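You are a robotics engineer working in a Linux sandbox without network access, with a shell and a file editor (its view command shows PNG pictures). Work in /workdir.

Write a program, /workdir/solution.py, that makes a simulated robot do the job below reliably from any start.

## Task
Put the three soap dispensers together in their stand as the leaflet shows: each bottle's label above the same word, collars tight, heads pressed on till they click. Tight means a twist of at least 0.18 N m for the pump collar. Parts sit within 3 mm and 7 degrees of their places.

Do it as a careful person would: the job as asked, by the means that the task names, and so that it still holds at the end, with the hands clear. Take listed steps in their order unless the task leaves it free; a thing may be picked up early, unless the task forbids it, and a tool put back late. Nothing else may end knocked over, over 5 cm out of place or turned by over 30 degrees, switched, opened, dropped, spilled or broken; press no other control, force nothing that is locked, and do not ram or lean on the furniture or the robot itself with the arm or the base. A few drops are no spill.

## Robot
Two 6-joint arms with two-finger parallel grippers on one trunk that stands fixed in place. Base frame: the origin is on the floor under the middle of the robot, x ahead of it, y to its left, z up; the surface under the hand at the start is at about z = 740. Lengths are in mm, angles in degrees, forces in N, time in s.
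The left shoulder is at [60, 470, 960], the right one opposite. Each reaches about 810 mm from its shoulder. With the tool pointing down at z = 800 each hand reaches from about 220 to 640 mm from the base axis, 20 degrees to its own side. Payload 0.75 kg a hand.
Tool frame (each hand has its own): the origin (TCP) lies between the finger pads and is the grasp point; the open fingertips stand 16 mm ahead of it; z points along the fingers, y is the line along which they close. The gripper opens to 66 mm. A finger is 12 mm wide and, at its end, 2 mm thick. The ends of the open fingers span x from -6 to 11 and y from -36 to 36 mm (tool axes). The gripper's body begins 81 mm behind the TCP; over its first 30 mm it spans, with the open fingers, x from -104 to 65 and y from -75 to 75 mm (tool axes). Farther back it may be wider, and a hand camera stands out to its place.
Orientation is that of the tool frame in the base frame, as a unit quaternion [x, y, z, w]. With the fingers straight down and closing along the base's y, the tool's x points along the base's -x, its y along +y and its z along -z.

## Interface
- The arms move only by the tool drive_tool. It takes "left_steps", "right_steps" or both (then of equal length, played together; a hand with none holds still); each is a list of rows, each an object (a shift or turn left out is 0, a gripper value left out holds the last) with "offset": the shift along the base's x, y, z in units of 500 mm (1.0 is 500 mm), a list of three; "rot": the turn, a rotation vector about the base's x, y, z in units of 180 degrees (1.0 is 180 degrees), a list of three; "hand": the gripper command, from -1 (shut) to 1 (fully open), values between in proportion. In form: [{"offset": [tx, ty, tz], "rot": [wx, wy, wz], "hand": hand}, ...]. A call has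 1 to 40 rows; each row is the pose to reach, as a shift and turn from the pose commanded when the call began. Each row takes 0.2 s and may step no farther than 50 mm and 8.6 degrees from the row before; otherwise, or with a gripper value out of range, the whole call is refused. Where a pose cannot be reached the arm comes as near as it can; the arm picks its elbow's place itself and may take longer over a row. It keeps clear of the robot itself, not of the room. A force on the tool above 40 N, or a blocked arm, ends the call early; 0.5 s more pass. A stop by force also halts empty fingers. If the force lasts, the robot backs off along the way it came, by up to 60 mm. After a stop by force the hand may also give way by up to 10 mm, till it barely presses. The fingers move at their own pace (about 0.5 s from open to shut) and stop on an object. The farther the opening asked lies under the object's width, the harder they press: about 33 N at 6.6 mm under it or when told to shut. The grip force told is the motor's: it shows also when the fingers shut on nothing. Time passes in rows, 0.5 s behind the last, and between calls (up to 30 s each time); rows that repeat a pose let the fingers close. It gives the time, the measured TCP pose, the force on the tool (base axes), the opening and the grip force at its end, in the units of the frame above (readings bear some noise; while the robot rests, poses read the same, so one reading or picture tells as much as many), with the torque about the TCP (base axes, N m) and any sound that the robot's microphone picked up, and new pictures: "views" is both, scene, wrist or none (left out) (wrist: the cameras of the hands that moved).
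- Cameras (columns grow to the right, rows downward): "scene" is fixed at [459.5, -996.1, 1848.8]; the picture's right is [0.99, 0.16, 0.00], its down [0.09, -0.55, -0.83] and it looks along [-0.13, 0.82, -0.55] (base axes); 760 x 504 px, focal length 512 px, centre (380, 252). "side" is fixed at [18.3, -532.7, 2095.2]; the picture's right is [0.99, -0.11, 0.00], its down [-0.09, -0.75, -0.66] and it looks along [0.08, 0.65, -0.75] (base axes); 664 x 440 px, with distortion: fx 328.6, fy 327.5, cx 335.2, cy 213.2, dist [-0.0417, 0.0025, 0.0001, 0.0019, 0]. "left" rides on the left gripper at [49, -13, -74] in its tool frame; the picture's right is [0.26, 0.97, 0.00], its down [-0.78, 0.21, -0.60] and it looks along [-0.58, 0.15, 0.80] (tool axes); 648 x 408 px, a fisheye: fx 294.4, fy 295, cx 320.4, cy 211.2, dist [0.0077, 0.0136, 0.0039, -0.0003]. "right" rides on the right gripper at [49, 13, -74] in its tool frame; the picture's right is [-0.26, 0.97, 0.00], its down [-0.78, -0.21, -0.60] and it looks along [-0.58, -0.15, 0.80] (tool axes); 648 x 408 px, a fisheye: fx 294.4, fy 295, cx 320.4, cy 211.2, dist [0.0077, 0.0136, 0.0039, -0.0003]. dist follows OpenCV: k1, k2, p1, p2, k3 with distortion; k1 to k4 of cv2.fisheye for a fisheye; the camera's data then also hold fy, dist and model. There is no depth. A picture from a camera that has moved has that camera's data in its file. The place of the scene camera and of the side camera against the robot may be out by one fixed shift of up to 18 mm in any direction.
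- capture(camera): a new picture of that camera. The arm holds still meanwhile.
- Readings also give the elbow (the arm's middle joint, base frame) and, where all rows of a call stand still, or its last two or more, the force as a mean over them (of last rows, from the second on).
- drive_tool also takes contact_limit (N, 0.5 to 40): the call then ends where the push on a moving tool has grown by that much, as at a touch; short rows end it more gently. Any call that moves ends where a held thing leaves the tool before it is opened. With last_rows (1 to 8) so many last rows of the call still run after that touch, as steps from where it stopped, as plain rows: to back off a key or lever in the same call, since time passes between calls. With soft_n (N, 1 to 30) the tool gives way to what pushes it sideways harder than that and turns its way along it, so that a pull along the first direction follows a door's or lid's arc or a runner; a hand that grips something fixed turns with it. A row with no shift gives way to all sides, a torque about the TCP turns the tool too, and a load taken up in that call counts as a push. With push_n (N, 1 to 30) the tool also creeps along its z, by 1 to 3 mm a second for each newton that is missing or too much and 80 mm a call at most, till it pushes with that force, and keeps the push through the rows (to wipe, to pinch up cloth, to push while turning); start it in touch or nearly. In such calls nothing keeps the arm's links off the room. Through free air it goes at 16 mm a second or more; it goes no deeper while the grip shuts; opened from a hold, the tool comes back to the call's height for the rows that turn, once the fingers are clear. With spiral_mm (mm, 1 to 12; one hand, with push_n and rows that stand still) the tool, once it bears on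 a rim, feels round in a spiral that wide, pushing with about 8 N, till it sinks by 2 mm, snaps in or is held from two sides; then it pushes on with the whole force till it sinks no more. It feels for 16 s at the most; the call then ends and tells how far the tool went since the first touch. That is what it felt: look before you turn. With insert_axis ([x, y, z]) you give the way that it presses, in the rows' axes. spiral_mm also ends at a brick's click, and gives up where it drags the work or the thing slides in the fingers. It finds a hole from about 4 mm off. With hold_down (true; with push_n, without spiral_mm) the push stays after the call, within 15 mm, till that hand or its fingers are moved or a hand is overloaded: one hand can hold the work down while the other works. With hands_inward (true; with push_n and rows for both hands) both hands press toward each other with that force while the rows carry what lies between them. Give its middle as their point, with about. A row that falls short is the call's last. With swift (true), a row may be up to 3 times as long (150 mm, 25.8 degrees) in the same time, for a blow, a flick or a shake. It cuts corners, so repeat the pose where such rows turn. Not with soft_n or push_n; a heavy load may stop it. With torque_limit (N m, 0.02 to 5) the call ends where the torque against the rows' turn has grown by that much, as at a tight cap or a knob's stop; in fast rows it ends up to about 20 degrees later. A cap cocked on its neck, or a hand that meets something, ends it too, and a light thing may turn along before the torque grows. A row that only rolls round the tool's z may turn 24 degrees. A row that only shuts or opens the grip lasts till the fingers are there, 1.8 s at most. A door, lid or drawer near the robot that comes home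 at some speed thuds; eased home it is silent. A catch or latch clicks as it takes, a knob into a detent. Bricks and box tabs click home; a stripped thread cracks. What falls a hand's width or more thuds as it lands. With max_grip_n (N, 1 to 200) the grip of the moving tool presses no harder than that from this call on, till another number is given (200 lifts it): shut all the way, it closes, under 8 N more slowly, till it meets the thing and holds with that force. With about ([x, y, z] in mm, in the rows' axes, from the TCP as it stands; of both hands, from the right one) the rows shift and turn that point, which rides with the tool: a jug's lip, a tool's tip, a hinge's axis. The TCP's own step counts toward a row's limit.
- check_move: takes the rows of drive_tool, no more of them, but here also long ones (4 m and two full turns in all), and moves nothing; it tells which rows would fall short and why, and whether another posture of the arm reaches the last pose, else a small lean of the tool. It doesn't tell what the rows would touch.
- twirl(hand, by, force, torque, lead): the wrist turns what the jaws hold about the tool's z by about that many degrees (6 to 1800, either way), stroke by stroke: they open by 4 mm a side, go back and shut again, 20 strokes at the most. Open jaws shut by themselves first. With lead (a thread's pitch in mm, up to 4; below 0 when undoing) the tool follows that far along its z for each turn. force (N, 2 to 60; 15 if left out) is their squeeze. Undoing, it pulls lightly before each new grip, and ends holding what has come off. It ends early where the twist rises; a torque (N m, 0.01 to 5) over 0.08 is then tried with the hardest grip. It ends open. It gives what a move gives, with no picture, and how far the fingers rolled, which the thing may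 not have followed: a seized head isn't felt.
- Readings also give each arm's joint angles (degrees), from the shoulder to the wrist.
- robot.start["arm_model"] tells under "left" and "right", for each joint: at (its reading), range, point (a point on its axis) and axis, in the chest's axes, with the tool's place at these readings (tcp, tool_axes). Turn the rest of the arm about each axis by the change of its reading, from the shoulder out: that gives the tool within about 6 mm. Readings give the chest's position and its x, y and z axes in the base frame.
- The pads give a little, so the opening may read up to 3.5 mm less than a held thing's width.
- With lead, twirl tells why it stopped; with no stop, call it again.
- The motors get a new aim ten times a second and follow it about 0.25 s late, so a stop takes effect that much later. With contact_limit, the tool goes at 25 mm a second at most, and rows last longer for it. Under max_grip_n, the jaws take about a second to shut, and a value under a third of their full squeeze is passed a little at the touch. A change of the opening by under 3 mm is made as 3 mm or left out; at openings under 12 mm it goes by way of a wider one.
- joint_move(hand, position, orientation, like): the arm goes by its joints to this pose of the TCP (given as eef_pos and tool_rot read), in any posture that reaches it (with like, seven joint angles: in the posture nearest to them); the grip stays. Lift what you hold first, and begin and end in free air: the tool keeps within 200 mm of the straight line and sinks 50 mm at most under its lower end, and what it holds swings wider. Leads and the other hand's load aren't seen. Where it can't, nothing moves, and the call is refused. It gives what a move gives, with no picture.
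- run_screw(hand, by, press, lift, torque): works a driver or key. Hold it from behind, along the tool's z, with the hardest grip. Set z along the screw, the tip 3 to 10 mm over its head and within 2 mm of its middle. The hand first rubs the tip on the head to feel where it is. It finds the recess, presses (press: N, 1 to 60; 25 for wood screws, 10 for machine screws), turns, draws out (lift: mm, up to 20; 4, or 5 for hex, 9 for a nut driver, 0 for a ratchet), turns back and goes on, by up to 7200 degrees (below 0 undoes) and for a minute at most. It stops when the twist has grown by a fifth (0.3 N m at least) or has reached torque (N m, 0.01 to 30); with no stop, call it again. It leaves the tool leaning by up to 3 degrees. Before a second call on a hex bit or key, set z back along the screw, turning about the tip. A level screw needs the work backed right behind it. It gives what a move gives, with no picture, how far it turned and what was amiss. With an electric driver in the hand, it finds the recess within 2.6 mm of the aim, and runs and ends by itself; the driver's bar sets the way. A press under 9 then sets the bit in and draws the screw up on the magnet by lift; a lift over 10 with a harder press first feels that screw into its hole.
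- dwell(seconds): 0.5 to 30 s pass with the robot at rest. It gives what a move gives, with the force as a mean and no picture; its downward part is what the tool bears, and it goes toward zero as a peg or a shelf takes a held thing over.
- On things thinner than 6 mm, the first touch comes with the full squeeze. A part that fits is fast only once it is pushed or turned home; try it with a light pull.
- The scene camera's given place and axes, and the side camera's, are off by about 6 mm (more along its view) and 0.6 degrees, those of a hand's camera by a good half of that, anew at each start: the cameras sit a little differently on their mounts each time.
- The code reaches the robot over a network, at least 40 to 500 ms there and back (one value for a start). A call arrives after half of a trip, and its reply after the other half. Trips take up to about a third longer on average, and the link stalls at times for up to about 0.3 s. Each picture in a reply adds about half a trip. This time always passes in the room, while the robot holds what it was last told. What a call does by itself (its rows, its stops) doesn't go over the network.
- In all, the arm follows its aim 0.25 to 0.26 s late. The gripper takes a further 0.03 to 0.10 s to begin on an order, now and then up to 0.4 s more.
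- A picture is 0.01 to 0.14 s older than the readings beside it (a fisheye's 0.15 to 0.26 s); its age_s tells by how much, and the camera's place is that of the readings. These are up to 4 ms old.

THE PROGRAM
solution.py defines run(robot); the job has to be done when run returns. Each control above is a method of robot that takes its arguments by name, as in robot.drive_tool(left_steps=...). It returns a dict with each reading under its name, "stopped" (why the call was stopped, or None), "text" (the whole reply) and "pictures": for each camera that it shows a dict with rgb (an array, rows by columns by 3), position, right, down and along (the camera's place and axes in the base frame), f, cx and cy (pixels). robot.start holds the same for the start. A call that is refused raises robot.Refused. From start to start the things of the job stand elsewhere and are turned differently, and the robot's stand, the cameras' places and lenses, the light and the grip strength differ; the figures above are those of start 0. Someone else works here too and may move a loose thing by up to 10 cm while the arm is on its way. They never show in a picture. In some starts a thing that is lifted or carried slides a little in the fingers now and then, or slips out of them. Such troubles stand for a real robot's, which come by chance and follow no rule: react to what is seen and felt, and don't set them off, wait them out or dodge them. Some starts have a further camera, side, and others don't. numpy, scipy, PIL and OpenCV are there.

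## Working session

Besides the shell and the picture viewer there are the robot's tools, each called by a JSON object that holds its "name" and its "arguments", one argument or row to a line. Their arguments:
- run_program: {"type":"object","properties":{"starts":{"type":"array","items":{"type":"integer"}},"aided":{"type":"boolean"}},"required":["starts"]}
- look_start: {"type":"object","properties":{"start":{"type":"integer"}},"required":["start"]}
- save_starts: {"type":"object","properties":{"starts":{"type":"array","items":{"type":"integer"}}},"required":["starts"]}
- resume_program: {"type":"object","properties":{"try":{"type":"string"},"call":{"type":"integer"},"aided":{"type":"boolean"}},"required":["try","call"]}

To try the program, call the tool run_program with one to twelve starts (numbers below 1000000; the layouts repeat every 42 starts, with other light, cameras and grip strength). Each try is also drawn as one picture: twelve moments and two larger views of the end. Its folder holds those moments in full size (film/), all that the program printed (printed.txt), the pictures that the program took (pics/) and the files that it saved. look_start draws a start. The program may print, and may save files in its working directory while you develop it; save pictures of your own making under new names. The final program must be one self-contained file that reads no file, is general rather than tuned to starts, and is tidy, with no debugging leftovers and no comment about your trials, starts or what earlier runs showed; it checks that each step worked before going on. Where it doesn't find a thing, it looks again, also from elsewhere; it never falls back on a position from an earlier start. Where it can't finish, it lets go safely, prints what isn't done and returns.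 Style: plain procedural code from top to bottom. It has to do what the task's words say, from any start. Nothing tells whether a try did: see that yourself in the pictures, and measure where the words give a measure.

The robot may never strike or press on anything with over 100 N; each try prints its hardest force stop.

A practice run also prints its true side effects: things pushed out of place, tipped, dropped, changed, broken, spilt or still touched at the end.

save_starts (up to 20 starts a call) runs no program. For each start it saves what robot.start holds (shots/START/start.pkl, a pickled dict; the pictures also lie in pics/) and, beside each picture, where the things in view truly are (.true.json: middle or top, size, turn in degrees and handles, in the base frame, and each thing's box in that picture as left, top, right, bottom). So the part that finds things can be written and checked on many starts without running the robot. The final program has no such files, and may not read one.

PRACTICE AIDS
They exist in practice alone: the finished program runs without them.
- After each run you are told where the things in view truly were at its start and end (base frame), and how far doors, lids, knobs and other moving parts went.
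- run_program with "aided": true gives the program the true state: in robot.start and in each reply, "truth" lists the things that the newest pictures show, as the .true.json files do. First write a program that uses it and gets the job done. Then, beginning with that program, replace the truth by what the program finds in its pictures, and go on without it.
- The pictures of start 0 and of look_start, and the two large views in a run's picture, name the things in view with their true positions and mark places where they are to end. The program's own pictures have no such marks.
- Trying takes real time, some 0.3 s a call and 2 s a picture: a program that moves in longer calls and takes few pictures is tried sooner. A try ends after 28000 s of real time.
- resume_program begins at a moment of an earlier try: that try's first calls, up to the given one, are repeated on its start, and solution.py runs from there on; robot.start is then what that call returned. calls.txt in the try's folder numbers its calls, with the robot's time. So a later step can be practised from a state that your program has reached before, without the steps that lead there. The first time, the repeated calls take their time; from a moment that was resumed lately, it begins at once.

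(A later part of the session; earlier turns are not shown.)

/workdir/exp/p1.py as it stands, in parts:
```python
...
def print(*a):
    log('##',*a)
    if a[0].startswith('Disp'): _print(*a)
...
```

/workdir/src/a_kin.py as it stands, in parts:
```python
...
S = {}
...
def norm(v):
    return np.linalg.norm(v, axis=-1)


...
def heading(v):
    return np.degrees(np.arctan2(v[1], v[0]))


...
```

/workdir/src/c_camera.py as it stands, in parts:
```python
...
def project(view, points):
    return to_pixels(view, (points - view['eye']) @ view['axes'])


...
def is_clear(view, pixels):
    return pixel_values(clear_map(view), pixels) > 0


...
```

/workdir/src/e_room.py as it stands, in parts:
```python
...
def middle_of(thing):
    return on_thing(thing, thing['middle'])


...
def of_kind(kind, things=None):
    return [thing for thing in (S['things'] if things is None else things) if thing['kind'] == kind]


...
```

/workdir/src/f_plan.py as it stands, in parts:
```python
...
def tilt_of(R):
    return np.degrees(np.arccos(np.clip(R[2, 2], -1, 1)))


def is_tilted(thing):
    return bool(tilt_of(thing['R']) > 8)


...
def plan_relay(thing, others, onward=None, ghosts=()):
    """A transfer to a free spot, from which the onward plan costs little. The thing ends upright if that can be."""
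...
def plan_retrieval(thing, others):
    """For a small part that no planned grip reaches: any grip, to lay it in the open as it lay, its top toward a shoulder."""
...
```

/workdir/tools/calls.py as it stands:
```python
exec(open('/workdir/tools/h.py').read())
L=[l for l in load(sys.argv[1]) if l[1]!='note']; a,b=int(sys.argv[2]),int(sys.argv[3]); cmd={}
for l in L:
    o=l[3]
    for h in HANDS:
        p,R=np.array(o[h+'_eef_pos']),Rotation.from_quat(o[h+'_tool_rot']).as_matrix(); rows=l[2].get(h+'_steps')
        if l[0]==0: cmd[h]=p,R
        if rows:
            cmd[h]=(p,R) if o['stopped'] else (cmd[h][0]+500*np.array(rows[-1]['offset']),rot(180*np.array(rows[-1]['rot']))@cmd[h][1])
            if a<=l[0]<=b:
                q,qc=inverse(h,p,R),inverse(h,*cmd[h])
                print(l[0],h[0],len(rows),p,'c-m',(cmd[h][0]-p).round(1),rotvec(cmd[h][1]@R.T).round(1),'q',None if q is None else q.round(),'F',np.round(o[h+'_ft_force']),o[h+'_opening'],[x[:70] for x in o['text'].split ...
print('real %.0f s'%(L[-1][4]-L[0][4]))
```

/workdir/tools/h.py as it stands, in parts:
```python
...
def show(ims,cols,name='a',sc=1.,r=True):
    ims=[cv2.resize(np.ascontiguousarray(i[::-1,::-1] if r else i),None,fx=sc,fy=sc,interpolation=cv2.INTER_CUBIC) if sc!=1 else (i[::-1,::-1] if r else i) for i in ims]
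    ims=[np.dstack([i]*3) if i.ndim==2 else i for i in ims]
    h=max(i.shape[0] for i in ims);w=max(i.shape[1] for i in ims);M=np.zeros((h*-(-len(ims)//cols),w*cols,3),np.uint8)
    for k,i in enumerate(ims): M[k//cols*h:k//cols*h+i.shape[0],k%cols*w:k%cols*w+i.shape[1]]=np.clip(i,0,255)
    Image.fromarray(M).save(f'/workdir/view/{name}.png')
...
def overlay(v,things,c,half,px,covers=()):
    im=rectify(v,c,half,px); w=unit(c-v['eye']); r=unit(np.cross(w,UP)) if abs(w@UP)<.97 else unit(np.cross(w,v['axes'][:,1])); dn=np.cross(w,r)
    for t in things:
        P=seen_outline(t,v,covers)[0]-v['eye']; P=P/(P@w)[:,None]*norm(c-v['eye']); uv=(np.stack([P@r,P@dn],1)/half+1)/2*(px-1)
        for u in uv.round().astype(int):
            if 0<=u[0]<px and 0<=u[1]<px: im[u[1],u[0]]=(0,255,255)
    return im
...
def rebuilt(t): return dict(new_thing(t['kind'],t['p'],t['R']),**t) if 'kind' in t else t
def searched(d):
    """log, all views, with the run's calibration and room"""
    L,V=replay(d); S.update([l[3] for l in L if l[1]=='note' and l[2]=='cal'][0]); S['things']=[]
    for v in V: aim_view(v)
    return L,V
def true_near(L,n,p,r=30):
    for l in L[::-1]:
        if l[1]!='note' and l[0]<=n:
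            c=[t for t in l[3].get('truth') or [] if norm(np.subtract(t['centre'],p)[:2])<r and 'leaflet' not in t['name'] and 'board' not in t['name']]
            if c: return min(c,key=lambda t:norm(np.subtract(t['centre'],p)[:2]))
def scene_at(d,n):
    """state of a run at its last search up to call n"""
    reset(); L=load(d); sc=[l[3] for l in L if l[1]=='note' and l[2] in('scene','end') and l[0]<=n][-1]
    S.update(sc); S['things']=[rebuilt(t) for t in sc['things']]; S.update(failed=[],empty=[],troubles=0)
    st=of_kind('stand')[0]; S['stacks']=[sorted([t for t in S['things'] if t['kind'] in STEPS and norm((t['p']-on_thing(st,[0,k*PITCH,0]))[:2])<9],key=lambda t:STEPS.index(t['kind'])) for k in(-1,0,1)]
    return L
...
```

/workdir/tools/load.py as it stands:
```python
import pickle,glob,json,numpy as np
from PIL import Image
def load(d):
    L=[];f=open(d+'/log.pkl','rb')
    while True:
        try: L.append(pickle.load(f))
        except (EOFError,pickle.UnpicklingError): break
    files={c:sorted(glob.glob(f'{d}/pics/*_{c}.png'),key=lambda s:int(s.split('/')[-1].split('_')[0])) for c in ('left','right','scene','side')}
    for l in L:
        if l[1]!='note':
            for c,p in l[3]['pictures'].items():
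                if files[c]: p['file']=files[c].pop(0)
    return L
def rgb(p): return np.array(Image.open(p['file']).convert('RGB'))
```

```bash
cd /workdir; cat src/j_stand.py; cat tools/mock.py
```

```text
# ---------------------------------------------------------------- sliding the stand to where both arms reach it

STAND_CONTACT = np.array([3., 0., 9.])


def stand_in_reach(stand):
    pockets = on_thing(stand, [[0, k * PITCH, 0] for k in (-1, 0, 1)])
    left, right = (norm((pockets - shoulder(hand))[:, :2]) for hand in HANDS)
    return right.max() < 622 and np.minimum(left, right).max() < 552


def turned_about(thing, pivot, angle):
    return dict(thing, R=rot_z(angle) @ thing['R'], p=pivot + rot_z(angle) @ (thing['p'] - pivot))


def overhang_of(stand):
    """How far both corners of its far end stand out over the board's back edge."""
    corners = on_thing(stand, [[x, y, 0] for x in (-40, 40) for y in (-135, 135)])
    return np.sort(in_thing(S['board'], corners)[:, 0])[2] - 175


def is_hooked(stand):
    """Whether its feet have dropped behind the board's edge, so that a pull would drag the board along."""
    return overhang_of(stand) > 6


def stand_ways(stand):
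    """Rows of poses for the stand: back onto the board, round by its near end if crosswise, else to the board's front."""
    board, shares = S['board'], np.linspace(0, 1, 9)
    if is_hooked(stand):
        pivot = shoulder(nearer_hand(stand['p']))
        angle = np.clip(np.degrees((overhang_of(stand) + 12) / (stand['p'] - pivot)[1]), -9, 9)
        return [[turned_about(stand, pivot, s * angle) for s in shares]]
    turn = (heading(board['R'][:, 0]) - heading(stand['R'][:, 0]) + 90) % 180 - 90
    if abs(turn) > 35:
        far, angles = stand['R'][:, 1] * np.sign(stand['R'][0, 1]), (turn, turn - 180 * np.sign(turn))
        pivots = [stand['p'] + 56 * far + 66 * np.sign(angle) * np.cross(far, UP) for angle in angles]
        return [[turned_about(stand, pivot, s * angle) for s in shares] for angle, pivot in zip(angles, pivots)]
    goal = np.array([0, -48, stand['p'][2]])
    goal[0] = max(300, (46 - 175 - in_thing(board, goal)[0]) / board['R'][0, 0])
    return [[dict(stand, R=rot_z(min(1, 1.5 * s) * turn) @ stand['R'],
                  p=stand['p'] + (goal - stand['p']) * np.clip([s + lag * np.sin(np.pi * s), s - lag * np.sin(np.pi * s), 0], 0, 1))
             for s in shares] for lag in (0, .15, .3, -.15)]


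def in_the_way(way):
    """The loose things that the stand would touch or, where it ends, crowd."""
    def is_near(thing):
        gaps = [distance(ghost['shape'], in_thing(ghost, on_thing(thing, thing['skin'])) * [1, 1, 0]).min() for ghost in way]
        moving = [gap for gap, ghost in zip(gaps, way) if gap < gaps[0] - 3]
        return min(moving + [99]) < (40 if thing['kind'] == 'bottle' else 18) or gaps[-1] < 40 * stand_in_reach(way[-1])
    return [thing for thing in S['things'] if thing['kind'] not in ('stand', 'rack', 'pump') and is_near(thing)]


def way_cost(way):
    rack = of_kind('rack')[0]
    gaps = [distance(rack['shape'], in_thing(rack, on_thing(ghost, ghost['skin'] * [1, 1, .1]))).min() for ghost in way]
    overhang = [-inside_board(on_thing(ghost, ghost['skin'])).min() for ghost in way]
    return len(in_the_way(way)) + max(0, min(gaps[0], 20) - min(gaps)) + max(0, max(overhang) - max(overhang[0], 5)) / 8


def plan_pull(way):
    """The hand and the grip, on a wall between the pockets or for a turn on the near end, that go farthest."""
    stand, best = way[0], {'cost': 0}
    far = np.sign(stand['R'][0, 1])
    hands, walls = HANDS, [(45 * far, 38.3, 52), (-45 * far, 38.3, 52)]
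    if is_hooked(stand):
        hands, walls = [nearer_hand(stand['p'])], walls[:1]
    elif norm(way[-1]['R'] - stand['R']).max() > .6:
        walls = [(-125.5 * far, 19, 34)]
    others = [thing for thing in S['things'] if thing['kind'] != 'stand']
    for hand, (at, width, gap), yaw, tilt in itertools.product(hands, walls, (0, 180), TILTS):
        grip, contact, costs = tool_frame(yaw, tilt), np.array([0, at, 25]), []
        for ghost in way:
            cost = pose_cost(hand, on_thing(ghost, contact), ghost['R'] @ grip, STAND_CONTACT, gap, others, 45 * UP)
            if cost == np.inf:
                break
            costs.append(cost + abs(tilt))
            if max(costs) - 60 * (len(costs) - 1) < best['cost']:
                best = {'cost': max(costs) - 60 * (len(costs) - 1), 'hand': hand, 'grip': grip, 'contact': contact,
                        'width': width, 'gap': gap, 'count': len(costs)}
    if 'hand' not in best:
        raise Trouble('no arm can pull the stand')
    return best


def hoist(hand, angle):
    """Lift no harder than needed, as the stretched arm has little to spare; then swing by the first joint while that goes lightly."""
    q, height = S['q'][hand], place_of(hand)[2]
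    lever = np.degrees(jacobian(hand, q, place_of(hand))[2]) / 1000
    for force in range(11, 27, 3):
        if place_of(hand)[2] < height + 2.5 and not S['reply']['stopped']:
            play({hand: [q + sag_and_friction(hand, q)[0] + GIVE * force * lever] * 2}, [None] * 2)
    step = np.array([SIDE[hand] * angle / 6, 0, 0, 0, 0, 0])
    for _ in range(6):
        if abs(S['aim'][hand][0] - S['q'][hand][0]) < .9 and not S['reply']['stopped']:
            play({hand: np.linspace(S['aim'][hand], S['aim'][hand] + step, 4)[1:]}, [None] * 3)


def haul(hand, p, R, force):
    """Go straight to a pose with the joints led by as much as they give under a force."""
    path = line_path(hand, p, R, STAND_CONTACT, 14)
    if not path:
        raise Trouble('the %s arm has no straight way there' % hand)
    aims = []
    for q in [S['q'][hand], *path]:
        sag, friction = sag_and_friction(hand, q)
        torque = force @ np.degrees(jacobian(hand, q, forward(hand, q)[0])[:3]) / 1000
        aims.append(q + sag + friction * np.sign(path[-1] - S['q'][hand]) + GIVE * torque)
    aims = [aim + (S['aim'][hand] - aims[0]) * max(0, 1 - row / 3) for row, aim in enumerate(aims)]
    return play({hand: aims[1:] + aims[-1:]}, [None] * len(aims))


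def drag(plan, way):
    hand, lag = plan['hand'], np.zeros(3)
    for ghost in way[1:plan['count']]:
        p = on_thing(ghost, plan['contact'])
        ahead = (p - place_of(hand, STAND_CONTACT)) * [1, 1, 0]
        force = 11 * ahead / max(norm(ahead), 8) + np.clip(lag, -6, 6)
        stopped = haul(hand, p, ghost['R'] @ plan['grip'], force)['stopped']
        miss = p - place_of(hand, STAND_CONTACT)
        lag += .4 * miss
        if stopped or norm(miss) > 32:
            break


def locate_stand(views):
    stand = of_kind('stand')[0]
    for spread in ([4, 4, 1, 0, 0, 2.5], [8, 8, 1, 0, 0, 6]):
        seen = fit(stand, views, spread, standing_things([stand]))
        if seen['score'] > PLAIN['stand']:
            break
    if seen['score'] < FAINT['stand']:
        lose(stand, 'is not where it should be')
    stand.update(seen)


def pull(way):
    stand, plan = of_kind('stand')[0], plan_pull(way)
    hand, grip, contact = plan['hand'], plan['grip'], plan['contact']
    hooked = is_hooked(stand)
    travel(hand, joints_for(hand, on_thing(stand, contact) + 45 * UP, stand['R'] @ grip, STAND_CONTACT), gap=66, views='wrist')
    seen = fit(stand, [S['view'][hand]], [2, 2, 1, 0, 0, .7], standing_things([stand]))
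    if seen['score'] < FAINT['stand']:
        lose(stand, 'is no longer where it was')
    stand.update(seen)
    unhindered(slide(hand, on_thing(stand, contact), stand['R'] @ grip, STAND_CONTACT, 15, gap=plan['gap']))
    settle(hand, on_thing(stand, contact), stand['R'] @ grip, STAND_CONTACT, 1.5, 2.5, 3)
    hold_still(hand, 0, max_grip_n=200)
    keep_hold(stand, *pose(hand))
    if is_gripping(hand, plan['width']) and hooked:
        hoist(hand, heading((way[-1]['R'] @ way[0]['R'].T)[:, 0]))
    elif is_gripping(hand, plan['width']):
        drag(plan, way)
    hold_still(hand, plan['gap'], firm=0)
    follow_tool(stand, *pose(hand))
    stand.update(R=rot_z(heading(stand['R'][:, 0])), p=np.r_[stand['p'][:2], seen['p'][2]])
    back_off(hand, 50)
    locate_stand([S['view'][hand]] + look_round(middle_of(stand), 1, 150))


def bring_stand():
    """Clear the way by one thing, or if it is clear pull the stand along it."""
    way = min(stand_ways(of_kind('stand')[0]), key=way_cost)
    for thing in sorted(in_the_way(way), key=lambda thing: thing['kind'] != 'bottle'):
        plan = plan_relay(thing, standing_things([thing]), ghosts=way) if thing.get('cleared', 0) < 3 else {'cost': np.inf}
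        if plan['cost'] < np.inf:
            thing['cleared'] = thing.get('cleared', 0) + 1
            return relay(thing, plan)
    pull(way)
import sys,os,pickle,copy,time
os.environ['OPENBLAS_NUM_THREADS']='1'
import glob
for _f in sorted(glob.glob('/workdir/src/*.py'))+['/workdir/tools/devlog.py','/workdir/exp/dev.py']: exec(compile(open(_f).read(),_f,'exec'))
W=[]; EV=[]
def sag_and_friction(h,q): return np.zeros(6),np.zeros(6)
GIVE=np.zeros(6)
def keep_view(h,p): S['view'][h]=dict(hand=h,tool=pose(h),eye=place_of(h,S['mount'][h][0]))
def true_of(t,r=14):
    c=[w for w in W if w['kind']==t['kind'] and norm(middle_of(w)-middle_of(t))<r]
    return min(c,key=lambda w:norm(middle_of(w)-middle_of(t))) if c else None
def fit(t,views,spread,covers=(),rounds=7,axes=None):
    w=true_of(t)
    if w is None: return dict(t,score=.1,count=100)
    R=w['R'] if t['kind'] in('bottle','head','stand') else rot(unit(np.cross(t['R'][:,2],w['R'][:,2]))*np.degrees(np.arccos(np.clip(t['R'][:,2]@w['R'][:,2],-1,1))))@t['R']
    if t['kind']=='spring' and t['R'][:,2]@w['R'][:,2]<0: R=t['R']
    return dict(t,p=middle_of(w)-R@t['middle'],R=R,score=.65,count=100)
def read_label(b,v): b['label']=np.array([1.,0,0,0])
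def search(views):
    for w in W:
        if not any(true_of(t) is w for t in S['things']):
            t=dict(w,score=.6,label=np.array([1.,0,0,0])); S['things'].append(square_up(t) if t['kind'] not in('stand','rack') else t)
def prepare(robot):
    S.update(robot=robot, q={}, aim={}, trims=dict.fromkeys(HANDS,0), mount={}, view={}, wood={}, held=dict.fromkeys(HANDS), snaps=0, surveys=1,troubles=0, misses=0, things=[], stacks=[[], [], []], lost=[], doubt=[], empty=[], failed=[], unseated=[], rack_home=None)
    for name, size in (('offset', 6), ('shift', 3), ('lean', 3)): S[name] = {hand: np.zeros(size) for hand in HANDS}
    S.update({k:SC[k] for k in('board','leaflets','table')}); S['mount']={h:(np.array([49,13.*SIDE[h],-74]),None) for h in HANDS}
    take(robot.start); S['aim']=dict(S['q']); return [1]
def press_home(h,s): S['snaps']+=1; true_of(dict(S['held'][h],p=place_of(h,S['held'][h]['hold']['p'])))['snap']=1
class M:
    class Refused(Exception): pass
    def __init__(s):
        s.c={'left':(np.array([330,60,1000.]),tool_frame(-10)),'right':(np.array([400,-330,960.]),tool_frame(-20,20))}; s.o=dict(clock=0,pictures={},text='',stopped=None); s.held={}; s.turn=0; s.worst={}
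        for h in HANDS: s.o.update({h+'_eef_pos':list(s.c[h][0]),h+'_tool_rot':list(Rotation.from_matrix(s.c[h][1]).as_quat()),h+'_opening':66.})
        s.start=dict(s.o)
    def hit(s,what,v):
        if v<0 and v<s.worst.get(what,0)-1: s.worst[what]=v; log('   COLLISION',what,'%.1f'%v); EV.append('%s %.0f@%d'%(what,v,S['robot'].n))
    def drive_tool(s,views=None,**kw):
        o=dict(s.o,pictures={},stopped=None,text='')
        for h in HANDS:
            rows=kw.get(h+'_steps')
            if not rows: continue
            assert 1<=len(rows)<=40,len(rows); p0,R0=s.c[h]; n=len(rows); o[h+'_wrist_torque']=[0,0,0]
            for r in rows:
                p,R=p0+500*np.array(r['offset']),rot(180*np.array(r['rot']))@R0; a=rotvec(R@s.c[h][1].T)
                assert norm(p-s.c[h][0])<50 and (norm(a)<8.6 or norm(a)<24 and norm(np.cross(a,R[:,2]))<.5),(norm(p-s.c[h][0]),a)
                s.c[h]=p,R; w=s.held.get(h); q=inverse(h,p,R)
                if np.any(q<JOINT_LOW-7) or np.any(q>JOINT_HIGH+7): s.hit('joint',-np.maximum(JOINT_LOW-q,q-JOINT_HIGH).max())
                if w is not None:
                    follow_tool(w,p,R)
                    if w['kind']=='collar' and w.get('on'):
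                        w['tw']=w.get('tw',0)-a[2]; w['p']=w['on']-UP*min(6,w['tw']/120); w['R']=np.eye(3)
                        if w['tw']>728:
                            o[h+'_wrist_torque']=[0,0,(w['tw']-728)*.1]
                            if 'torque_limit' in kw: o['stopped']='torque'; break
                    else:
                        sk=on_thing(w,w['skin']); s.hit('load-ground',over_ground(sk).min()+3); s.hit('load-leaflet',from_leaflets(sk).min()+6)
                        for u in W:
                            if u is not w and not(norm((u['p']-w['p'])[:2])<6 or w["kind"]=="pump" and u['kind']=='rack'): s.hit('%s-%s'%(w['kind'],u['kind']),distance(u['shape'],in_thing(u,sk)).min()+1)
                if 'hand' in r:
                    gap=33*(r['hand']+1)
                    if gap==0 and w is None:
                        import sys as _s
                        f=_s._getframe()
                        while f.f_code.co_name not in('pick','pull','tighten','aim_spout'): f=f.f_back
                        t=f.f_locals[{'pick':'thing','pull':'stand','tighten':'collar','aim_spout':'head'}[f.f_code.co_name]]; w=true_of(t)
                        if w is not None: s.held[h]=w; keep_hold(w,p,R); gap=t['width']-1 if w['kind']!='stand' else 38 if abs(in_thing(w,p)[1])<90 else 19
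                    elif gap==0: gap=o[h+'_opening']
                    elif w is not None:
                        del s.held[h]
                        if w['kind']=='stand': pass
                        elif w['p'][2]>S['board']['p'][2]+10 and tilt_of(w['R'])<5:
                            if not w.get('on',np.zeros(1)).any() if 0 else 'on' not in w:
                                w['p']=w['p']-UP*{'bottle':2,'seal':3.2,'pump':2,'collar':1,'spring':3,'head':4.5}[w['kind']]; w['on']=w['p'].copy().view(np.ndarray).tolist()
                        elif tilt_of(w['R'])<45: w.update(at_rest(w,middle_of(w),rot(unit(np.cross(w['R'][:,2],UP))*tilt_of(w['R']))@w['R']))
                        elif tilt_of(w['R'])>165: w.update(at_rest(w,middle_of(w),w['R']))
                        elif w['kind']=='head': w.update(at_rest(w,middle_of(w),rot_z(heading(w['R'][:,2]))@rot_y(81)@rot_z(-76*np.sign(w['R'][2,1])*-1)))
                        else: w.update(at_rest(w,middle_of(w),rot_z(heading(w['R'][:,2]))@rot_y(90)))
                    o[h+'_opening']=gap
                ab,be=clearance(h,q,o[h+'_opening'],[u for u in W if u is not s.held.get(h)]); s.hit('ground',ab); s.hit('hand',be+1)
            o[h+'_eef_pos']=list(p); o[h+'_tool_rot']=list(Rotation.from_matrix(R).as_quat())
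            if views: o['pictures'][h]={}
        o['clock']=s.o['clock']+.2*n+.8; s.o=o; return o
for _e in os.environ.get('EXP','p1').split(): exec(compile(open('/workdir/exp/%s.py'%_e).read(),_e,'exec'))
_print=lambda *a:None
import builtins
for k in sys.argv[1:]:
    SC=pickle.load(open('/tmp/scene%s.pkl'%k,'rb')); W[:]=[dict(new_thing(t['kind'],t['p'],t['R']),**{n:t[n] for n in('colour','colours') if n in t}) for t in SC['things']]; EV.clear()
    os.makedirs('/tmp/mock/%s'%k,exist_ok=True); os.chdir('/tmp/mock/%s'%k); open('dev.txt','w'); t0=time.process_time()
    run(M()); D=open('dev.txt').read()
    builtins.print(k,len(W),[len(s) for s in S['stacks']],'relays',D.count('RELAY'),'pulls',D.count('PULL'),'troubles',S['troubles'],'calls',S['robot'].n,'t %.0f cpu %.0f'%(S['reply']['clock'],time.process_time()-t0),EV,flush=True)
```

```bash
cd /workdir; cat exp/r1.py; ls exp; grep -n -E "head|##" runs/024_start1297/dev.txt | sed -n 1,60p | cut -c1-200
```

```text
MOST_TROUBLES=7
CAP=1000
class Stop(Exception): pass
_nm=next_move
def next_move():
    if S['reply']['clock']>CAP and not any(t is not None for t in S['held'].values()): log('CAP'); S['troubles']=99; return
    _nm()
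def virtual(t,k):
    log('VIRTUAL',say(t)); t['virtual']=True
    S['stacks'][k].append(dict(t,p=seat_in(k),tight=True,clicked=False))
_loose=loose_parts
def loose_parts(kind): return [t for t in _loose(kind) if not t.get('virtual')]
_fit_part=fit_part
def fit_part(t,k,p):
    if t['kind']=='bottle': return _fit_part(t,k,p)
    if t['kind']!='pump' and inside_board(t['p'])<8 and not t.get('moved'):
        plan=plan_relay(t,standing_things([t])); t['moved']=1
        if plan['cost']<np.inf: return relay(t,plan)
    virtual(t,k)
_install=install
def install(kind):
    for t in loose_parts(kind):
        if kind!='bottle' and not is_tilted(t) and (kind=='pump' or inside_board(t['p'])>8 and t['p'][0]<590):
            return virtual(t,[k for k,s in enumerate(S['stacks']) if len(s)==STEPS.index(kind)][0])
    _install(kind)
def final_report(): pass
common.py
dev.py
e1.py
e2.py
e3.py
e4.py
e5.py
e6.py
e7.py
p1.py
r1.py
t1.py
10:11 62s pose [ 355.  -412.5] ['head', 'collar'] 2 head [ 353.8 -407.   750.5] yaw -36 tilt 0 merit 0.81 score 0.66
12:11 62s pose [ 652.5 -310. ] ['head', 'collar'] 2 head [ 654.9 -305.4  739.1] yaw -78 tilt 0 merit 0.56 score 0.42
14:11 62s pose [370.  -97.5] ['head', 'collar'] 2 head [370.7 -95.6 751.5] yaw -136 tilt 0 merit 0.82 score 0.67
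24:11 62s pose [ 642.5 -112.5] ['head'] 2 - merit 0.00 score 0.00
28:14 105s pose [ 652.5 -310. ] ['head'] 2 head [ 655.7 -305.5  737.8] yaw -70 tilt 0 merit 0.47 score 0.37
29:14 105s pose [ 652.5 -310. ] ['head'] 7 head [ 644.6 -307.1  751.6] yaw -82 tilt 83 merit 0.55 score 0.48
43:30 180s RELAY head [370.7 -95.6 751.5] yaw -136 tilt 0 ('T', [359, -105], -45.0, 0, [752.0, 773.0]) s0.67 right cost 1 grip 180/0 to [ 444. -462.  752.] lean 0 cpu 57
46:34 197s     look_at_load head d [ 0.  -0.1  0.6] [-0.1 -0.3  0.4] s0.68/147 ('T', [428, -464], -90.0, 0, [797.0, 819.0])
113:113 438s ## Trying again, as the seal is no longer where it was.
314:368 1047s RELAY head [ 644.6 -307.1  751.6] yaw -82 tilt 83 ('T', [653, -318], 61.0, 80, [729.0, 770.0]) s0.48 right cost 260 grip 50/-105 to [ 480. -191.  781.] lean 100 cpu 113
318:378 1088s ## Trying again, as a move ended early: stopped in row 3 (right hand): the held thing left the tool; the commanded pose is now the measured one.
320:381 1094s ## Trying again, as the head has left the hand.
323:384 1112s pose [ 652.5 -305. ] ['head'] 2 head [ 655.5 -307.7  739.8] yaw -73 tilt 0 merit 0.41 score 0.30
325:387 1130s pose [ 652.5 -305. ] ['head'] 2 head [ 646.6 -308.4  759.3] yaw -60 tilt 180 merit 0.41 score 0.31
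326:387 1130s pose [ 652.5 -305. ] ['head'] 7 head [ 642.6 -308.6  750.5] yaw -79 tilt 81 merit 0.49 score 0.43
328:387 1130s FIT head [ 353.8 -407.   750.5] yaw -36 tilt 0 ('T', [425, -463], -90.0, 0, [752.0, 773.0]) s0.66 pocket 1 right cost 4 grip -20/0 cpu 147
331:392 1185s     look_at_load head d [0.6 0.1 1.1] [ 0.1  0.3 -0.5] s0.56/122 ('T', [425, -463], -90.0, 0, [752.0, 773.0])
332:392 1185s     look_at_load head d [ 1.  -0.1  1.7] [ 0.6 -0.6  1.5] s0.57/114 ('T', [425, -463], -90.0, 0, [752.0, 773.0])
333:392 1185s     look_at_load head d [ 1.  -0.2  1.9] [ 0.   0.3 -0.7] s0.57/118 ('T', [425, -463], -90.0, 0, [752.0, 773.0])
341:402 1201s     inspect head d [0.8 0.6 1.1] [-0.1  0.9 -4.6] s0.50/210 ('T', [651, -319], 65.0, 80, [729.0, 770.0])
342:402 1201s     inspect head d [ 1.2 -0.1  2.2] [-1.9  0.7 -3.4] s0.49/209 ('T', [651, -319], 65.0, 80, [729.0, 770.0])
347:408 1228s     inspect head d [-0.3  0.3 -0.4] [1.6 0.8 0.3] s0.62/190 ('T', [651, -319], 65.0, 80, [729.0, 770.0])
348:408 1228s     inspect head d [-0.1 -0.2 -0.3] [-0.3  0.2  0.4] s0.62/192 ('T', [651, -319], 65.0, 80, [729.0, 770.0])
349:408 1228s FIT head [ 442.1 -462.2  751.7] yaw -180 tilt 0 ('T', [425, -463], -90.0, 0, [752.0, 773.0]) s0.59 pocket 2 right cost 1 grip -160/0 cpu 165
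352:412 1249s     look_at_load head d [ 0.1 -0.2 -0.1] [ 0.1 -0.3 -0.5] s0.70/131 ('T', [342, -133], -93.0, 0, [922.0, 943.0])
361:422 1266s     inspect head d [-0.  -0.   1.5] [-0.2 -0.7  0.1] s0.52/209 ('T', [319, -138], -106.0, 0, [896.0, 918.0])
362:422 1266s     inspect head d [-0.3  0.   1.5] [-0.5  0.5 -0. ] s0.52/210 ('T', [319, -138], -106.0, 0, [896.0, 918.0])
367:428 1288s     inspect head d [-0.4 -0.4  0.4] [-0.6  0.4 -0.2] s0.66/192 ('T', [318, -141], -93.0, 0, [897.0, 918.0])
368:428 1288s     inspect head d [-0.6 -0.1  0.6] [ 0.5  0.7 -0. ] s0.66/192 ('T', [318, -141], -93.0, 0, [897.0, 918.0])
370:440 1360s pose [ 652.5 -310. ] ['head'] 2 head [ 652.9 -306.3  739.4] yaw -79 tilt 0 merit 0.55 score 0.41
372:443 1381s pose [ 652.5 -310. ] ['head'] 2 head [ 653.  -305.2  738.2] yaw -67 tilt 0 merit 0.47 score 0.36
373:443 1381s pose [ 652.5 -310. ] ['head'] 7 head [ 642.5 -309.5  751.7] yaw -77 tilt 85 merit 0.52 score 0.45
376:455 1480s pose [ 652.5 -312.5] ['head'] 2 head [ 653.3 -306.7  738.3] yaw -78 tilt 0 merit 0.56 score 0.42
378:458 1501s pose [ 652.5 -312.5] ['head'] 2 head [ 653.6 -306.3  738.5] yaw -67 tilt 0 merit 0.43 score 0.34
379:458 1501s pose [ 652.5 -312.5] ['head'] 7 head [ 661.5 -306.6  765.7] yaw -59 tilt 125 merit 0.44 score 0.39
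382:470 1604s pose [ 650.  -312.5] ['head'] 2 head [ 653.6 -306.2  738.5] yaw -76 tilt 0 merit 0.56 score 0.42
384:473 1625s pose [ 650.  -312.5] ['head'] 2 head [ 654.1 -306.4  737.2] yaw -69 tilt 0 merit 0.48 score 0.36
385:473 1625s pose [ 650.  -312.5] ['head'] 7 head [ 642.6 -308.9  751.8] yaw -78 tilt 83 merit 0.54 score 0.46
387:473 1625s RELAY head [ 642.6 -308.9  751.8] yaw -78 tilt 83 ('T', [651, -319], 65.0, 80, [729.0, 770.0]) s0.46 right cost 303 grip 50/-105 to [ 480. -191.  781.] lean 100 cpu 302
390:484 1684s ## Trying again, as the head did not come between the fingers.
393:487 1703s pose [ 652.5 -320. ] ['head'] 2 head [ 647.7 -317.2  772.5] yaw 115 tilt 180 merit 0.41 score 0.31
394:487 1703s pose [ 640. -475.] ['head'] 2 - merit 0.00 score 0.00
396:489 1716s pose [ 652.5 -320. ] ['head'] 2 head [ 655.3 -307.1  736.7] yaw 122 tilt 0 merit 0.39 score 0.30
397:489 1716s pose [ 652.5 -320. ] ['head'] 7 head [ 654.5 -306.8  753.1] yaw 100 tilt 110 merit 0.41 score 0.38
399:491 1760s pose [ 640. -475.] ['head'] 2 - merit 0.00 score 0.00
400:491 1760s pose [ 640. -475.] ['head'] 7 - merit 0.00 score 0.00
403:503 1830s pose [ 650.  -307.5] ['head'] 2 head [ 652.9 -306.2  739.5] yaw -76 tilt 0 merit 0.56 score 0.41
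405:506 1850s pose [ 650.  -307.5] ['head'] 2 head [ 652.8 -305.7  738.4] yaw -69 tilt 0 merit 0.46 score 0.34
406:506 1850s pose [ 650.  -307.5] ['head'] 7 head [ 641.2 -309.9  747.6] yaw -78 tilt 87 merit 0.47 score 0.41
409:518 1943s pose [ 650. -310.] ['head'] 2 head [ 653.1 -306.1  738.5] yaw -75 tilt 0 merit 0.56 score 0.42
411:521 1964s pose [ 650. -310.] ['head'] 2 head [ 653.9 -305.5  739.1] yaw -68 tilt 0 merit 0.43 score 0.34
412:521 1964s pose [ 650. -310.] ['head'] 7 head [ 644.7 -308.1  751.9] yaw -77 tilt 51 merit 0.46 score 0.39
416:533 2064s pose [ 650.  -312.5] ['head'] 2 head [ 653.2 -306.8  738.6] yaw -77 tilt 0 merit 0.56 score 0.42
418:536 2083s pose [ 650.  -312.5] ['head'] 2 head [ 654.3 -306.1  737.6] yaw -68 tilt 0 merit 0.48 score 0.37
419:536 2083s pose [ 650.  -312.5] ['head'] 7 head [ 642.4 -308.5  751.6] yaw -78 tilt 83 merit 0.54 score 0.47
421:537 2112s ## Dispenser 1: not done: head
422:537 2112s ## Dispenser 2: done
423:537 2112s ## Dispenser 3: done
```

```bash
cd /workdir; cat > /tmp/g.py <<'E'
exec(open('/workdir/tools/h.py').read())
d='runs/024_start1297'
L,V=searched(d)
P=[(l[0],l[3]) for l in L if l[1]=='note' and l[2]=='pose' and l[3][1][0]>640 and len(l[3][3])>2 and l[3][1][1]<-290]
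t=rebuilt(P[0][1][4]); c=middle_of(t)
vs=[v for v in V if (12<=v['n']<=14 or 368<=v['n']<=372 or 382<=v['n']<=387) and is_clear(v,project(v,c))]
print([(v['n'],v['hand'],int(norm(v['eye']-c))) for v in vs], true_near(L,20,c))
show([overlay(v,[t],c,50,330) for v in vs][:12],4,r=False)
E
python /tmp/g.py; grep -n "RELAY head" runs/02[0-4]*/dev.txt | grep -v "tilt 0 " | cut -c1-220
```

```text
[(13, 'right', 180), (14, 'right', 244), (368, 'left', 573), (370, 'right', 140), (382, 'right', 272), (383, 'right', 280), (384, 'right', 278), (385, 'right', 181), (387, 'right', 243)] {'name': 'pump head', 'centre': [653.0, -318.0, 749.0], 'size': [26.0, 49.0, 21.0], 'yaw': 61.0, 'tilt': 80, 'foot_top_z': [729.0, 770.0]}
runs/020_start1110/dev.txt:153:141 503s RELAY head [ 459.4 -312.2  759. ] yaw -65 tilt 180 ('T', [653, 170], 107.0, 80, [729.0, 770.0]) s0.67 right cost 191 grip -102/-135 to [ 467. -319.  753.] lean 100 cpu 89
runs/020_start1110/dev.txt:168:154 574s RELAY head [ 475.9 -321.7  748.2] yaw -71 tilt 80 ('T', [653, 170], 107.0, 80, [729.0, 770.0]) s0.62 right cost 105 grip 102/-68 to [ 472. -326.  741.] lean 20 cpu 141
runs/021_start1136/dev.txt:130:108 420s RELAY head [ 493.4 -372.   764.1] yaw -73 tilt 180 ('T', [627, -231], -178.0, 0, [752.0, 773.0]) s0.67 right cost 190 grip -102/-135 to [ 454. -362.  759.] lean 100 cpu 87
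runs/021_start1136/dev.txt:148:122 487s RELAY head [ 460.2 -365.9  753.8] yaw -75 tilt 82 ('T', [627, -231], -178.0, 0, [752.0, 773.0]) s0.54 right cost 119 grip 102/-68 to [ 458. -368.  747.] lean 20 cpu 133
runs/021_start1145/dev.txt:132:120 451s RELAY head [ 464.5 -387.7  760.4] yaw -167 tilt 180 ('T', [296, -285], 150.0, 0, [752.0, 773.0]) s0.65 right cost 181 grip -90/135 to [420.  16. 763.] lean 85 cpu 83
runs/021_start1145/dev.txt:153:135 517s RELAY head [422.8  17.7 762. ] yaw 18 tilt 80 ('T', [296, -285], 150.0, 0, [752.0, 773.0]) s0.63 left cost 74 grip 78/35 to [376. 166. 751.] lean 0 cpu 126
runs/021_start1151/dev.txt:171:155 535s RELAY head [ 611.1 -288.6  761.9] yaw -96 tilt 129 ('T', [317, -266], 151.0, 0, [752.0, 773.0]) s0.59 right cost 131 grip 80/-141 to [ 533. -348.  773.] lean 129 cpu 125
runs/021_start1151/dev.txt:187:170 597s RELAY head [ 509.3 -357.3  773.2] yaw 94 tilt 180 ('T', [317, -266], 151.0, 0, [752.0, 773.0]) s0.67 right cost 173 grip -90/135 to [ 521. -402.  767.] lean 100 cpu 130
runs/021_start1151/dev.txt:204:183 656s RELAY head [ 525.3 -393.5  763.3] yaw 122 tilt 81 ('T', [317, -266], 151.0, 0, [752.0, 773.0]) s0.63 right cost 116 grip 78/35 to [ 525. -393.  751.] lean 0 cpu 167
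runs/021_start1152/dev.txt:175:151 562s RELAY head [ 459.8 -312.6  759.1] yaw -65 tilt 180 ('T', [653, 169], 107.0, 80, [729.0, 770.0]) s0.67 right cost 197 grip -102/-135 to [ 467. -319.  754.] lean 100 cpu 106
runs/021_start1152/dev.txt:191:164 626s RELAY head [ 474.7 -323.1  748.7] yaw -66 tilt 81 ('T', [653, 169], 107.0, 80, [729.0, 770.0]) s0.61 right cost 96 grip -78/35 to [ 525. -337.  738.] lean 0 cpu 153
runs/021_start1152/dev.txt:206:180 710s RELAY head [635.  162.9 748.1] yaw 73 tilt 81 ('T', [653, 169], 107.0, 80, [729.0, 770.0]) s0.57 left cost 139 grip 103/116 to [414. 166. 760.] lean 81 cpu 157
runs/021_start1152/dev.txt:223:193 765s RELAY head [468.1 187.6 760.7] yaw 118 tilt 80 ('T', [476, 202], 154.0, 80, [741.0, 782.0]) s0.61 left cost 137 grip -78/45 to [403. 166. 750.] lean 0 cpu 208
runs/021_start1158/dev.txt:140:117 425s RELAY head [ 655.5 -127.   753.6] yaw 99 tilt 180 ('T', [555, 544], -91.0, 0, [752.0, 773.0]) s0.61 right cost 224 grip -156/133 to [ 444. -253.  756.] lean 180 cpu 55
runs/021_start1158/dev.txt:158:132 499s RELAY head [ 444.6 -248.7  754.7] yaw -172 tilt 180 ('T', [555, 544], -91.0, 0, [752.0, 773.0]) s0.64 right cost 199 grip -90/135 to [ 451. -245.  752.] lean 100 cpu 62
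runs/021_start1158/dev.txt:173:145 560s RELAY head [ 454.2 -236.7  744.7] yaw 140 tilt 81 ('T', [555, 544], -91.0, 0, [752.0, 773.0]) s0.64 right cost 97 grip 78/35 to [ 457. -239.  735.] lean 0 cpu 116
runs/021_start1163/dev.txt:172:173 568s RELAY head [ 488.5 -319.8  760.2] yaw 11 tilt 180 ('T', [430, -235], -30.0, 0, [752.0, 773.0]) s0.66 right cost 182 grip -90/-135 to [ 494. -319.  756.] lean 100 cpu 75
runs/021_start1163/dev.txt:189:185 615s RELAY head [ 503.6 -323.8  749.8] yaw -77 tilt 80 ('T', [430, -235], -30.0, 0, [752.0, 773.0]) s0.59 right cost 148 grip 102/-68 to [483. 106. 756.] lean 20 cpu 112
runs/021_start1171/dev.txt:147:117 423s RELAY head [ 644.6 -306.7  750.8] yaw -82 tilt 81 ('T', [653, -318], 61.0, 80, [729.0, 770.0]) s0.54 right cost 274 grip 38/-105 to [ 480. -191.  785.] lean 100 cpu 104
runs/021_start1171/dev.txt:168:136 505s RELAY head [ 485.1 -190.4  761.9] yaw 127 tilt 82 ('T', [466, -189], -88.0, 80, [741.0, 782.0]) s0.59 right cost 107 grip -102/-68 to [ 469. -200.  755.] lean 20 cpu 150
runs/021_start1172/dev.txt:145:128 466s RELAY head [ 637.9 -162.4  753.2] yaw -82 tilt 82 ('T', [422, -396], -60.0, 0, [752.0, 773.0]) s0.54 right cost 129 grip 78/-105 to [ 452. -163.  770.] lean 100 cpu 99
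runs/021_start1172/dev.txt:162:142 546s RELAY head [ 454.7 -157.6  765. ] yaw 132 tilt 83 ('T', [422, -396], -60.0, 0, [752.0, 773.0]) s0.58 right cost 133 grip -102/-68 to [ 443. -103.  757.] lean 20 cpu 148
runs/022_start1204/dev.txt:358:421 1048s RELAY head [633.4 -98.  750.4] yaw -102 tilt 82 ('T', [311, -54], -81.0, 1, [896.0, 918.0]) s0.59 right cost 161 grip 78/-105 to [ 519. -260.  763.] lean 82 cpu 119
runs/022_start1204/dev.txt:380:434 1104s RELAY head [ 518.3 -261.4  762.7] yaw 138 tilt 80 ('T', [311, -54], -81.0, 1, [896.0, 918.0]) s0.57 right cost 121 grip 78/35 to [ 512. -267.  752.] lean 0 cpu 160
runs/023_start1220/dev.txt:302:367 893s RELAY head [ 493.7 -372.1  763.7] yaw -73 tilt 180 ('T', [627, -231], -178.0, 0, [752.0, 773.0]) s0.69 right cost 199 grip 78/135 to [ 437. -231.  770.] lean 100 cpu 78
runs/023_start1220/dev.txt:319:383 963s RELAY head [ 444.6 -228.7  765.1] yaw -40 tilt 81 ('T', [627, -231], -178.0, 0, [752.0, 773.0]) s0.63 right cost 70 grip -78/35 to [ 430. -239.  754.] lean 0 cpu 133
runs/023_start1229/dev.txt:318:361 926s RELAY head [ 523.1 -418.7  762.2] yaw -170 tilt 180 ('T', [408, -415], 119.0, 0, [740.0, 761.0]) s0.68 right cost 187 grip -90/135 to [ 396. -231.  769.] lean 100 cpu 83
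runs/023_start1229/dev.txt:334:374 988s RELAY head [ 397.1 -225.   763.5] yaw 145 tilt 81 ('T', [408, -415], 119.0, 0, [740.0, 761.0]) s0.61 right cost 133 grip -102/-68 to [416. 120. 756.] lean 20 cpu 135
runs/023_start1247/dev.txt:453:519 1278s RELAY head [ 488.2 -318.9  760.8] yaw 12 tilt 180 ('T', [506, -315], -78.0, 180, [740.0, 761.0]) s0.65 right cost 178 grip -90/-135 to [ 494. -319.  756.] lean 100 cpu 121
runs/023_start1247/dev.txt:470:531 1329s RELAY head [ 502.1 -323.2  750.3] yaw -74 tilt 81 ('T', [502, -336], -38.0, 80, [729.0, 770.0]) s0.57 right cost 110 grip 102/-68 to [ 535. -364.  743.] lean 20 cpu 173
runs/024_start1277/dev.txt:367:451 1250s RELAY head [ 610.8 -287.7  762.6] yaw -96 tilt 128 ('T', [613, -304], 161.0, 129, [732.0, 774.0]) s0.56 right cost 140 grip 94/-153 to [ 531. -345.  774.] lean 128 cpu 167
runs/024_start1277/dev.txt:384:463 1309s RELAY head [ 509.3 -365.5  774.1] yaw 121 tilt 180 ('T', [499, -359], 31.0, 180, [752.0, 773.0]) s0.62 right cost 205 grip 20/135 to [ 521. -416.  768.] lean 100 cpu 173
runs/024_start1277/dev.txt:405:476 1370s RELAY head [ 540.8 -429.2  763.8] yaw -53 tilt 80 ('T', [534, -449], -17.0, 80, [741.0, 782.0]) s0.62 right cost 109 grip 102/-24 to [ 525. -420.  752.] lean 0 cpu 211
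runs/024_start1284/dev.txt:343:435 1112s RELAY head [ 656.3 -126.7  754.3] yaw 100 tilt 180 ('T', [655, -112], 10.0, 180, [740.0, 761.0]) s0.59 right cost 230 grip 55/-135 to [ 444. -253.  758.] lean 180 cpu 142
runs/024_start1284/dev.txt:361:454 1186s RELAY head [ 447.  -249.3  756.2] yaw -36 tilt 180 ('T', [456, -254], -126.0, 180, [740.0, 761.0]) s0.61 right cost 200 grip 90/135 to [ 451. -245.  753.] lean 100 cpu 150
runs/024_start1284/dev.txt:378:470 1250s RELAY head [ 462.4 -244.2  745.5] yaw -44 tilt 81 ('T', [464, -257], -8.0, 80, [729.0, 770.0]) s0.59 right cost 97 grip -78/35 to [ 512. -267.  737.] lean 0 cpu 198
runs/024_start1297/dev.txt:314:368 1047s RELAY head [ 644.6 -307.1  751.6] yaw -82 tilt 83 ('T', [653, -318], 61.0, 80, [729.0, 770.0]) s0.48 right cost 260 grip 50/-105 to [ 480. -191.  781.] lean 100 cpu 113
runs/024_start1297/dev.txt:387:473 1625s RELAY head [ 642.6 -308.9  751.8] yaw -78 tilt 83 ('T', [651, -319], 65.0, 80, [729.0, 770.0]) s0.46 right cost 303 grip 50/-105 to [ 480. -191.  781.] lean 100 cpu 302
```

View /workdir/view/a.png

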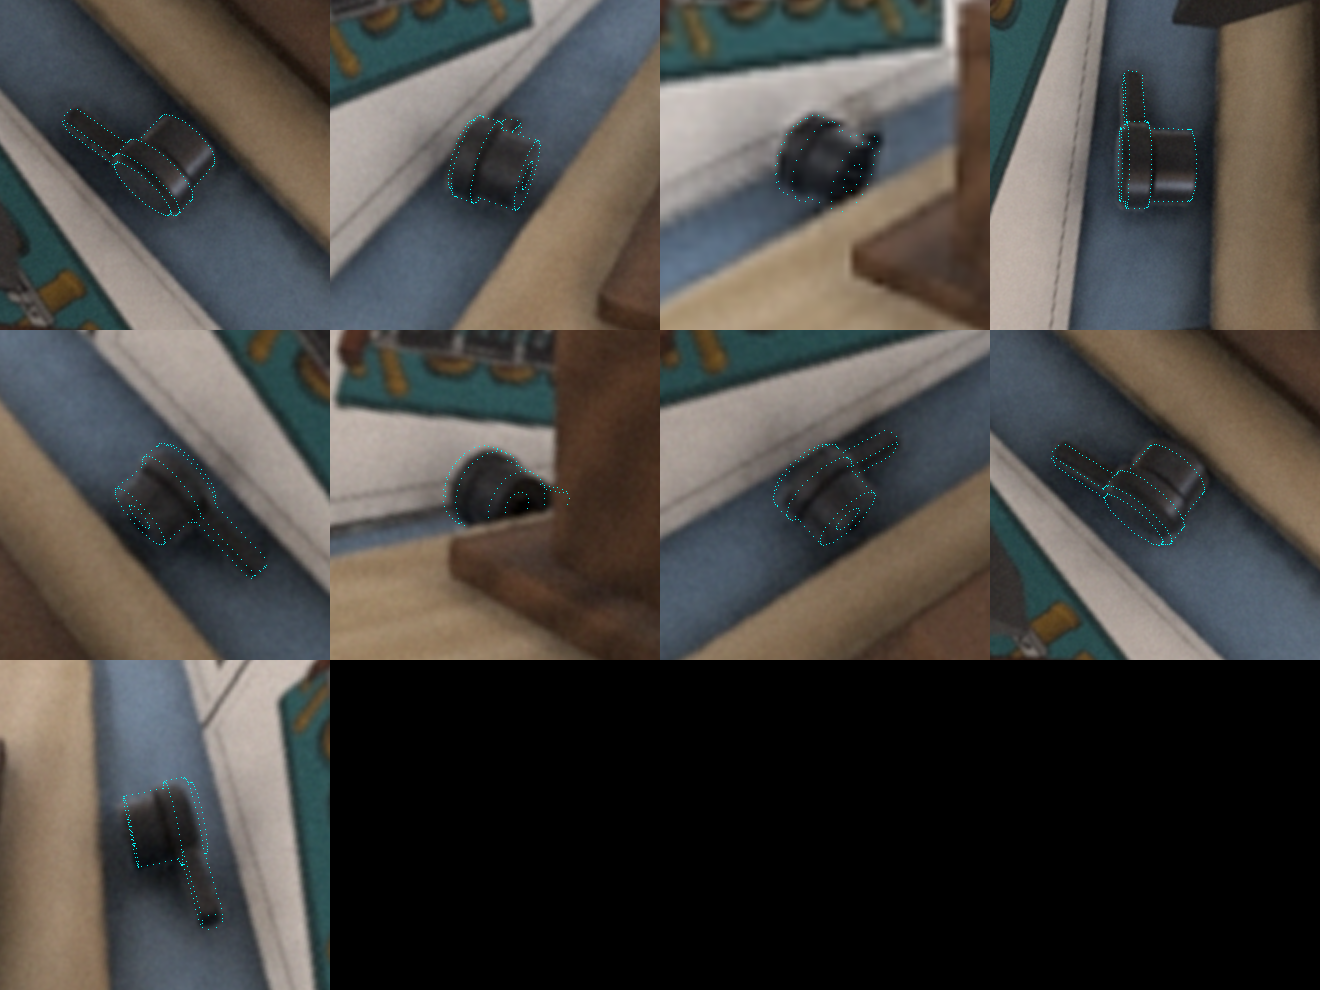

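```bash
cd /workdir; cat > /tmp/g2.py <<'E'
exec(open('/workdir/tools/h.py').read())
def pl(p): return 'inf' if p['cost']==np.inf else '%s cost %.0f grip %.0f/%.0f width %.1f toolz %s closing %s'%(p['hand'],p['cost'],heading(-p['grip'][:,0]),tilt_of(-p['grip'])*np.sign(-p['grip'][2,0]+1e-9),p['pinch']['width'],(t['R']@p['grip'])[:,2].round(2),(t['R']@p['grip'])[:,1].round(2))
for d,n in (('runs/024_start1297',20),('runs/021_start1172',20),('runs/021_start1152',25),('runs/024_start1284',25),('runs/024_start1277',25)):
    L=scene_at(d,n); S['stacks']=[[],[],[]]
    t=[h for h in of_kind('head') if is_tilted(h) and h['p'][0]>600][0]
    others=[o for o in S['things'] if o['kind'] in('rack','stand') ]
    print(d,t['p'],of_kind('rack')[0]['p'])
    print(' relay',pl(plan_relay(t,others)))
    print(' retr ',pl(plan_retrieval(t,others)))
    print(' norack',pl(plan_relay(t,[o for o in others if o['kind']!='rack'])))
E
python /tmp/g2.py; sed -n 314,319p runs/024_start1297/dev.txt | cut -c1-200; python tools/calls.py runs/024_start1297 369 379 | cut -c1-220
```

```text
runs/024_start1297 [ 644.56 -307.09  751.65] [ 561.32 -355.67  752.41]
 relay right cost 260 grip 50/-105 width 26.0 toolz [ 0.4  -0.33 -0.85] closing [ 0.05 -0.92  0.38]
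 retr  right cost 144 grip -180/-89 width 24.6 toolz [ 0.07  0.25 -0.97] closing [-0.25 -0.93 -0.26]
 norack right cost 128 grip -102/105 width 49.4 toolz [ 0.36  0.13 -0.92] closing [-0.11  0.99  0.09]
runs/021_start1172 [ 637.87 -162.44  753.18] [ 552.21 -312.44  754.24]
 relay right cost 129 grip 78/-105 width 49.4 toolz [ 0.38  0.06 -0.92] closing [ 0.11 -0.99 -0.02]
 retr  right cost 127 grip -129/106 width 47.2 toolz [ 0.39  0.11 -0.91] closing [-0.26  0.97 -0.  ]
 norack right cost 124 grip 78/-120 width 49.4 toolz [ 0.61  0.08 -0.79] closing [ 0.11 -0.99 -0.02]
runs/021_start1152 [634.99 162.9  748.07] [ 552.99 -111.33  749.89]
 relay inf
 retr  left cost 138 grip 102/105 width 45.1 toolz [ 0.39 -0.11 -0.91] closing [ 0.26  0.97 -0.  ]
 norack inf
runs/024_start1284 [ 656.27 -126.69  754.35] [542.04 -31.37 749.07]
 relay inf
 retr  right cost 214 grip 55/-135 width 20.5 toolz [ 0.5   0.5  -0.71] closing [-0.71  0.71  0.  ]
 norack inf
runs/024_start1277 [ 610.76 -287.66  762.6 ] [ 512.53 -328.92  752.64]
 relay inf
 retr  inf
 norack inf
368 1047s RELAY head [ 644.6 -307.1  751.6] yaw -82 tilt 83 ('T', [653, -318], 61.0, 80, [729.0, 770.0]) s0.48 right cost 260 grip 50/-105 to [ 480. -191.  781.] lean 100 cpu 113
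370 1074s     anew yaw -82 -> -82 s0.46
377 1086s     grip 23.1 True
378 1088s   ! ['stopped in row 3 (right hand): the held thing left the tool; the commanded pose is now the measured one']
378 1088s ## Trying again, as a move ended early: stopped in row 3 (right hand): the held thing left the tool; the commanded pose is now the measured one.
378 1088s PUT BACK right
369 l 19 [ 269.2  467.1 1005.8] c-m [-0.8  1.9 -5. ] [-0.8 -0.   0.1] q [ -0. -27. 126.   1.  82.  10.] F [ 6. -1.  4.] 65.5 
370 r 39 [ 635.  -287.   804.8] c-m [-0.5 -2.1 -4. ] [ 0.6 -1.5  0.9] q [  28.   55.   58.  -37.   61. -142.] F [3. 2. 4.] 66.0 
371 r 7 [ 652.7 -297.2  775.2] c-m [ 3.8 -7.6 -8. ] [ 1.1 -2.3 -0.5] q [  26.   60.   53.  -36.   59. -145.] F [-6. -1. 11.] 39.5 
372 r 2 [ 651.9 -295.6  773.8] c-m [ -0.9 -12.8 -16.6] [ 0.8 -1.1 -1.1] q [  26.   60.   54.  -37.   58. -145.] F [ 6.  7. 13.] 39.5 
373 r 2 [ 652.2 -294.4  773.7] c-m [ -2.5 -14.2 -21.2] [ 0.7 -1.  -1.1] q [  26.   60.   54.  -37.   57. -145.] F [ 7.  7. 16.] 39.5 
374 r 2 [ 652.6 -293.8  773.7] c-m [ -3.  -14.6 -22.8] [ 0.7 -0.8 -1.4] q [  26.   59.   54.  -37.   57. -145.] F [ 5.  6. 19.] 39.5 
375 r 2 [ 652.8 -293.6  773.9] c-m [ -4.  -15.2 -25.3] [ 0.6 -0.4 -1.6] q [  26.   59.   55.  -37.   56. -145.] F [ 6.  6. 20.] 39.5 
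376 r 2 [ 651.6 -296.   772.7] c-m [  2.3  -9.9 -12.3] [ 1.5 -2.2 -1.9] q [  26.   60.   54.  -37.   58. -145.] F [-19.  -8.  15.] 39.5 
377 r 4 [ 652.7 -296.1  773.3] c-m [ 1.6 -2.4 -2.1] [ 0.8 -1.8  0.7] q [  26.   60.   53.  -37.   58. -145.] F [7. 4. 5.] 23.1 
378 r 38 [ 650.5 -296.   838. ] c-m [0. 0. 0.] [0. 0. 0.] q [  26.   53.   53.  -34.   63. -149.] F [7. 4. 1.] 0.0 ['stopped in row 3 (right hand): the held thing left the tool; the comma']
379 r 2 [ 650.5 -296.   837.8] c-m [0.  0.  0.2] [0. 0. 0.] q [  26.   53.   53.  -34.   63. -149.] F [6. 3. 1.] 0.0 
real 3620 s
```

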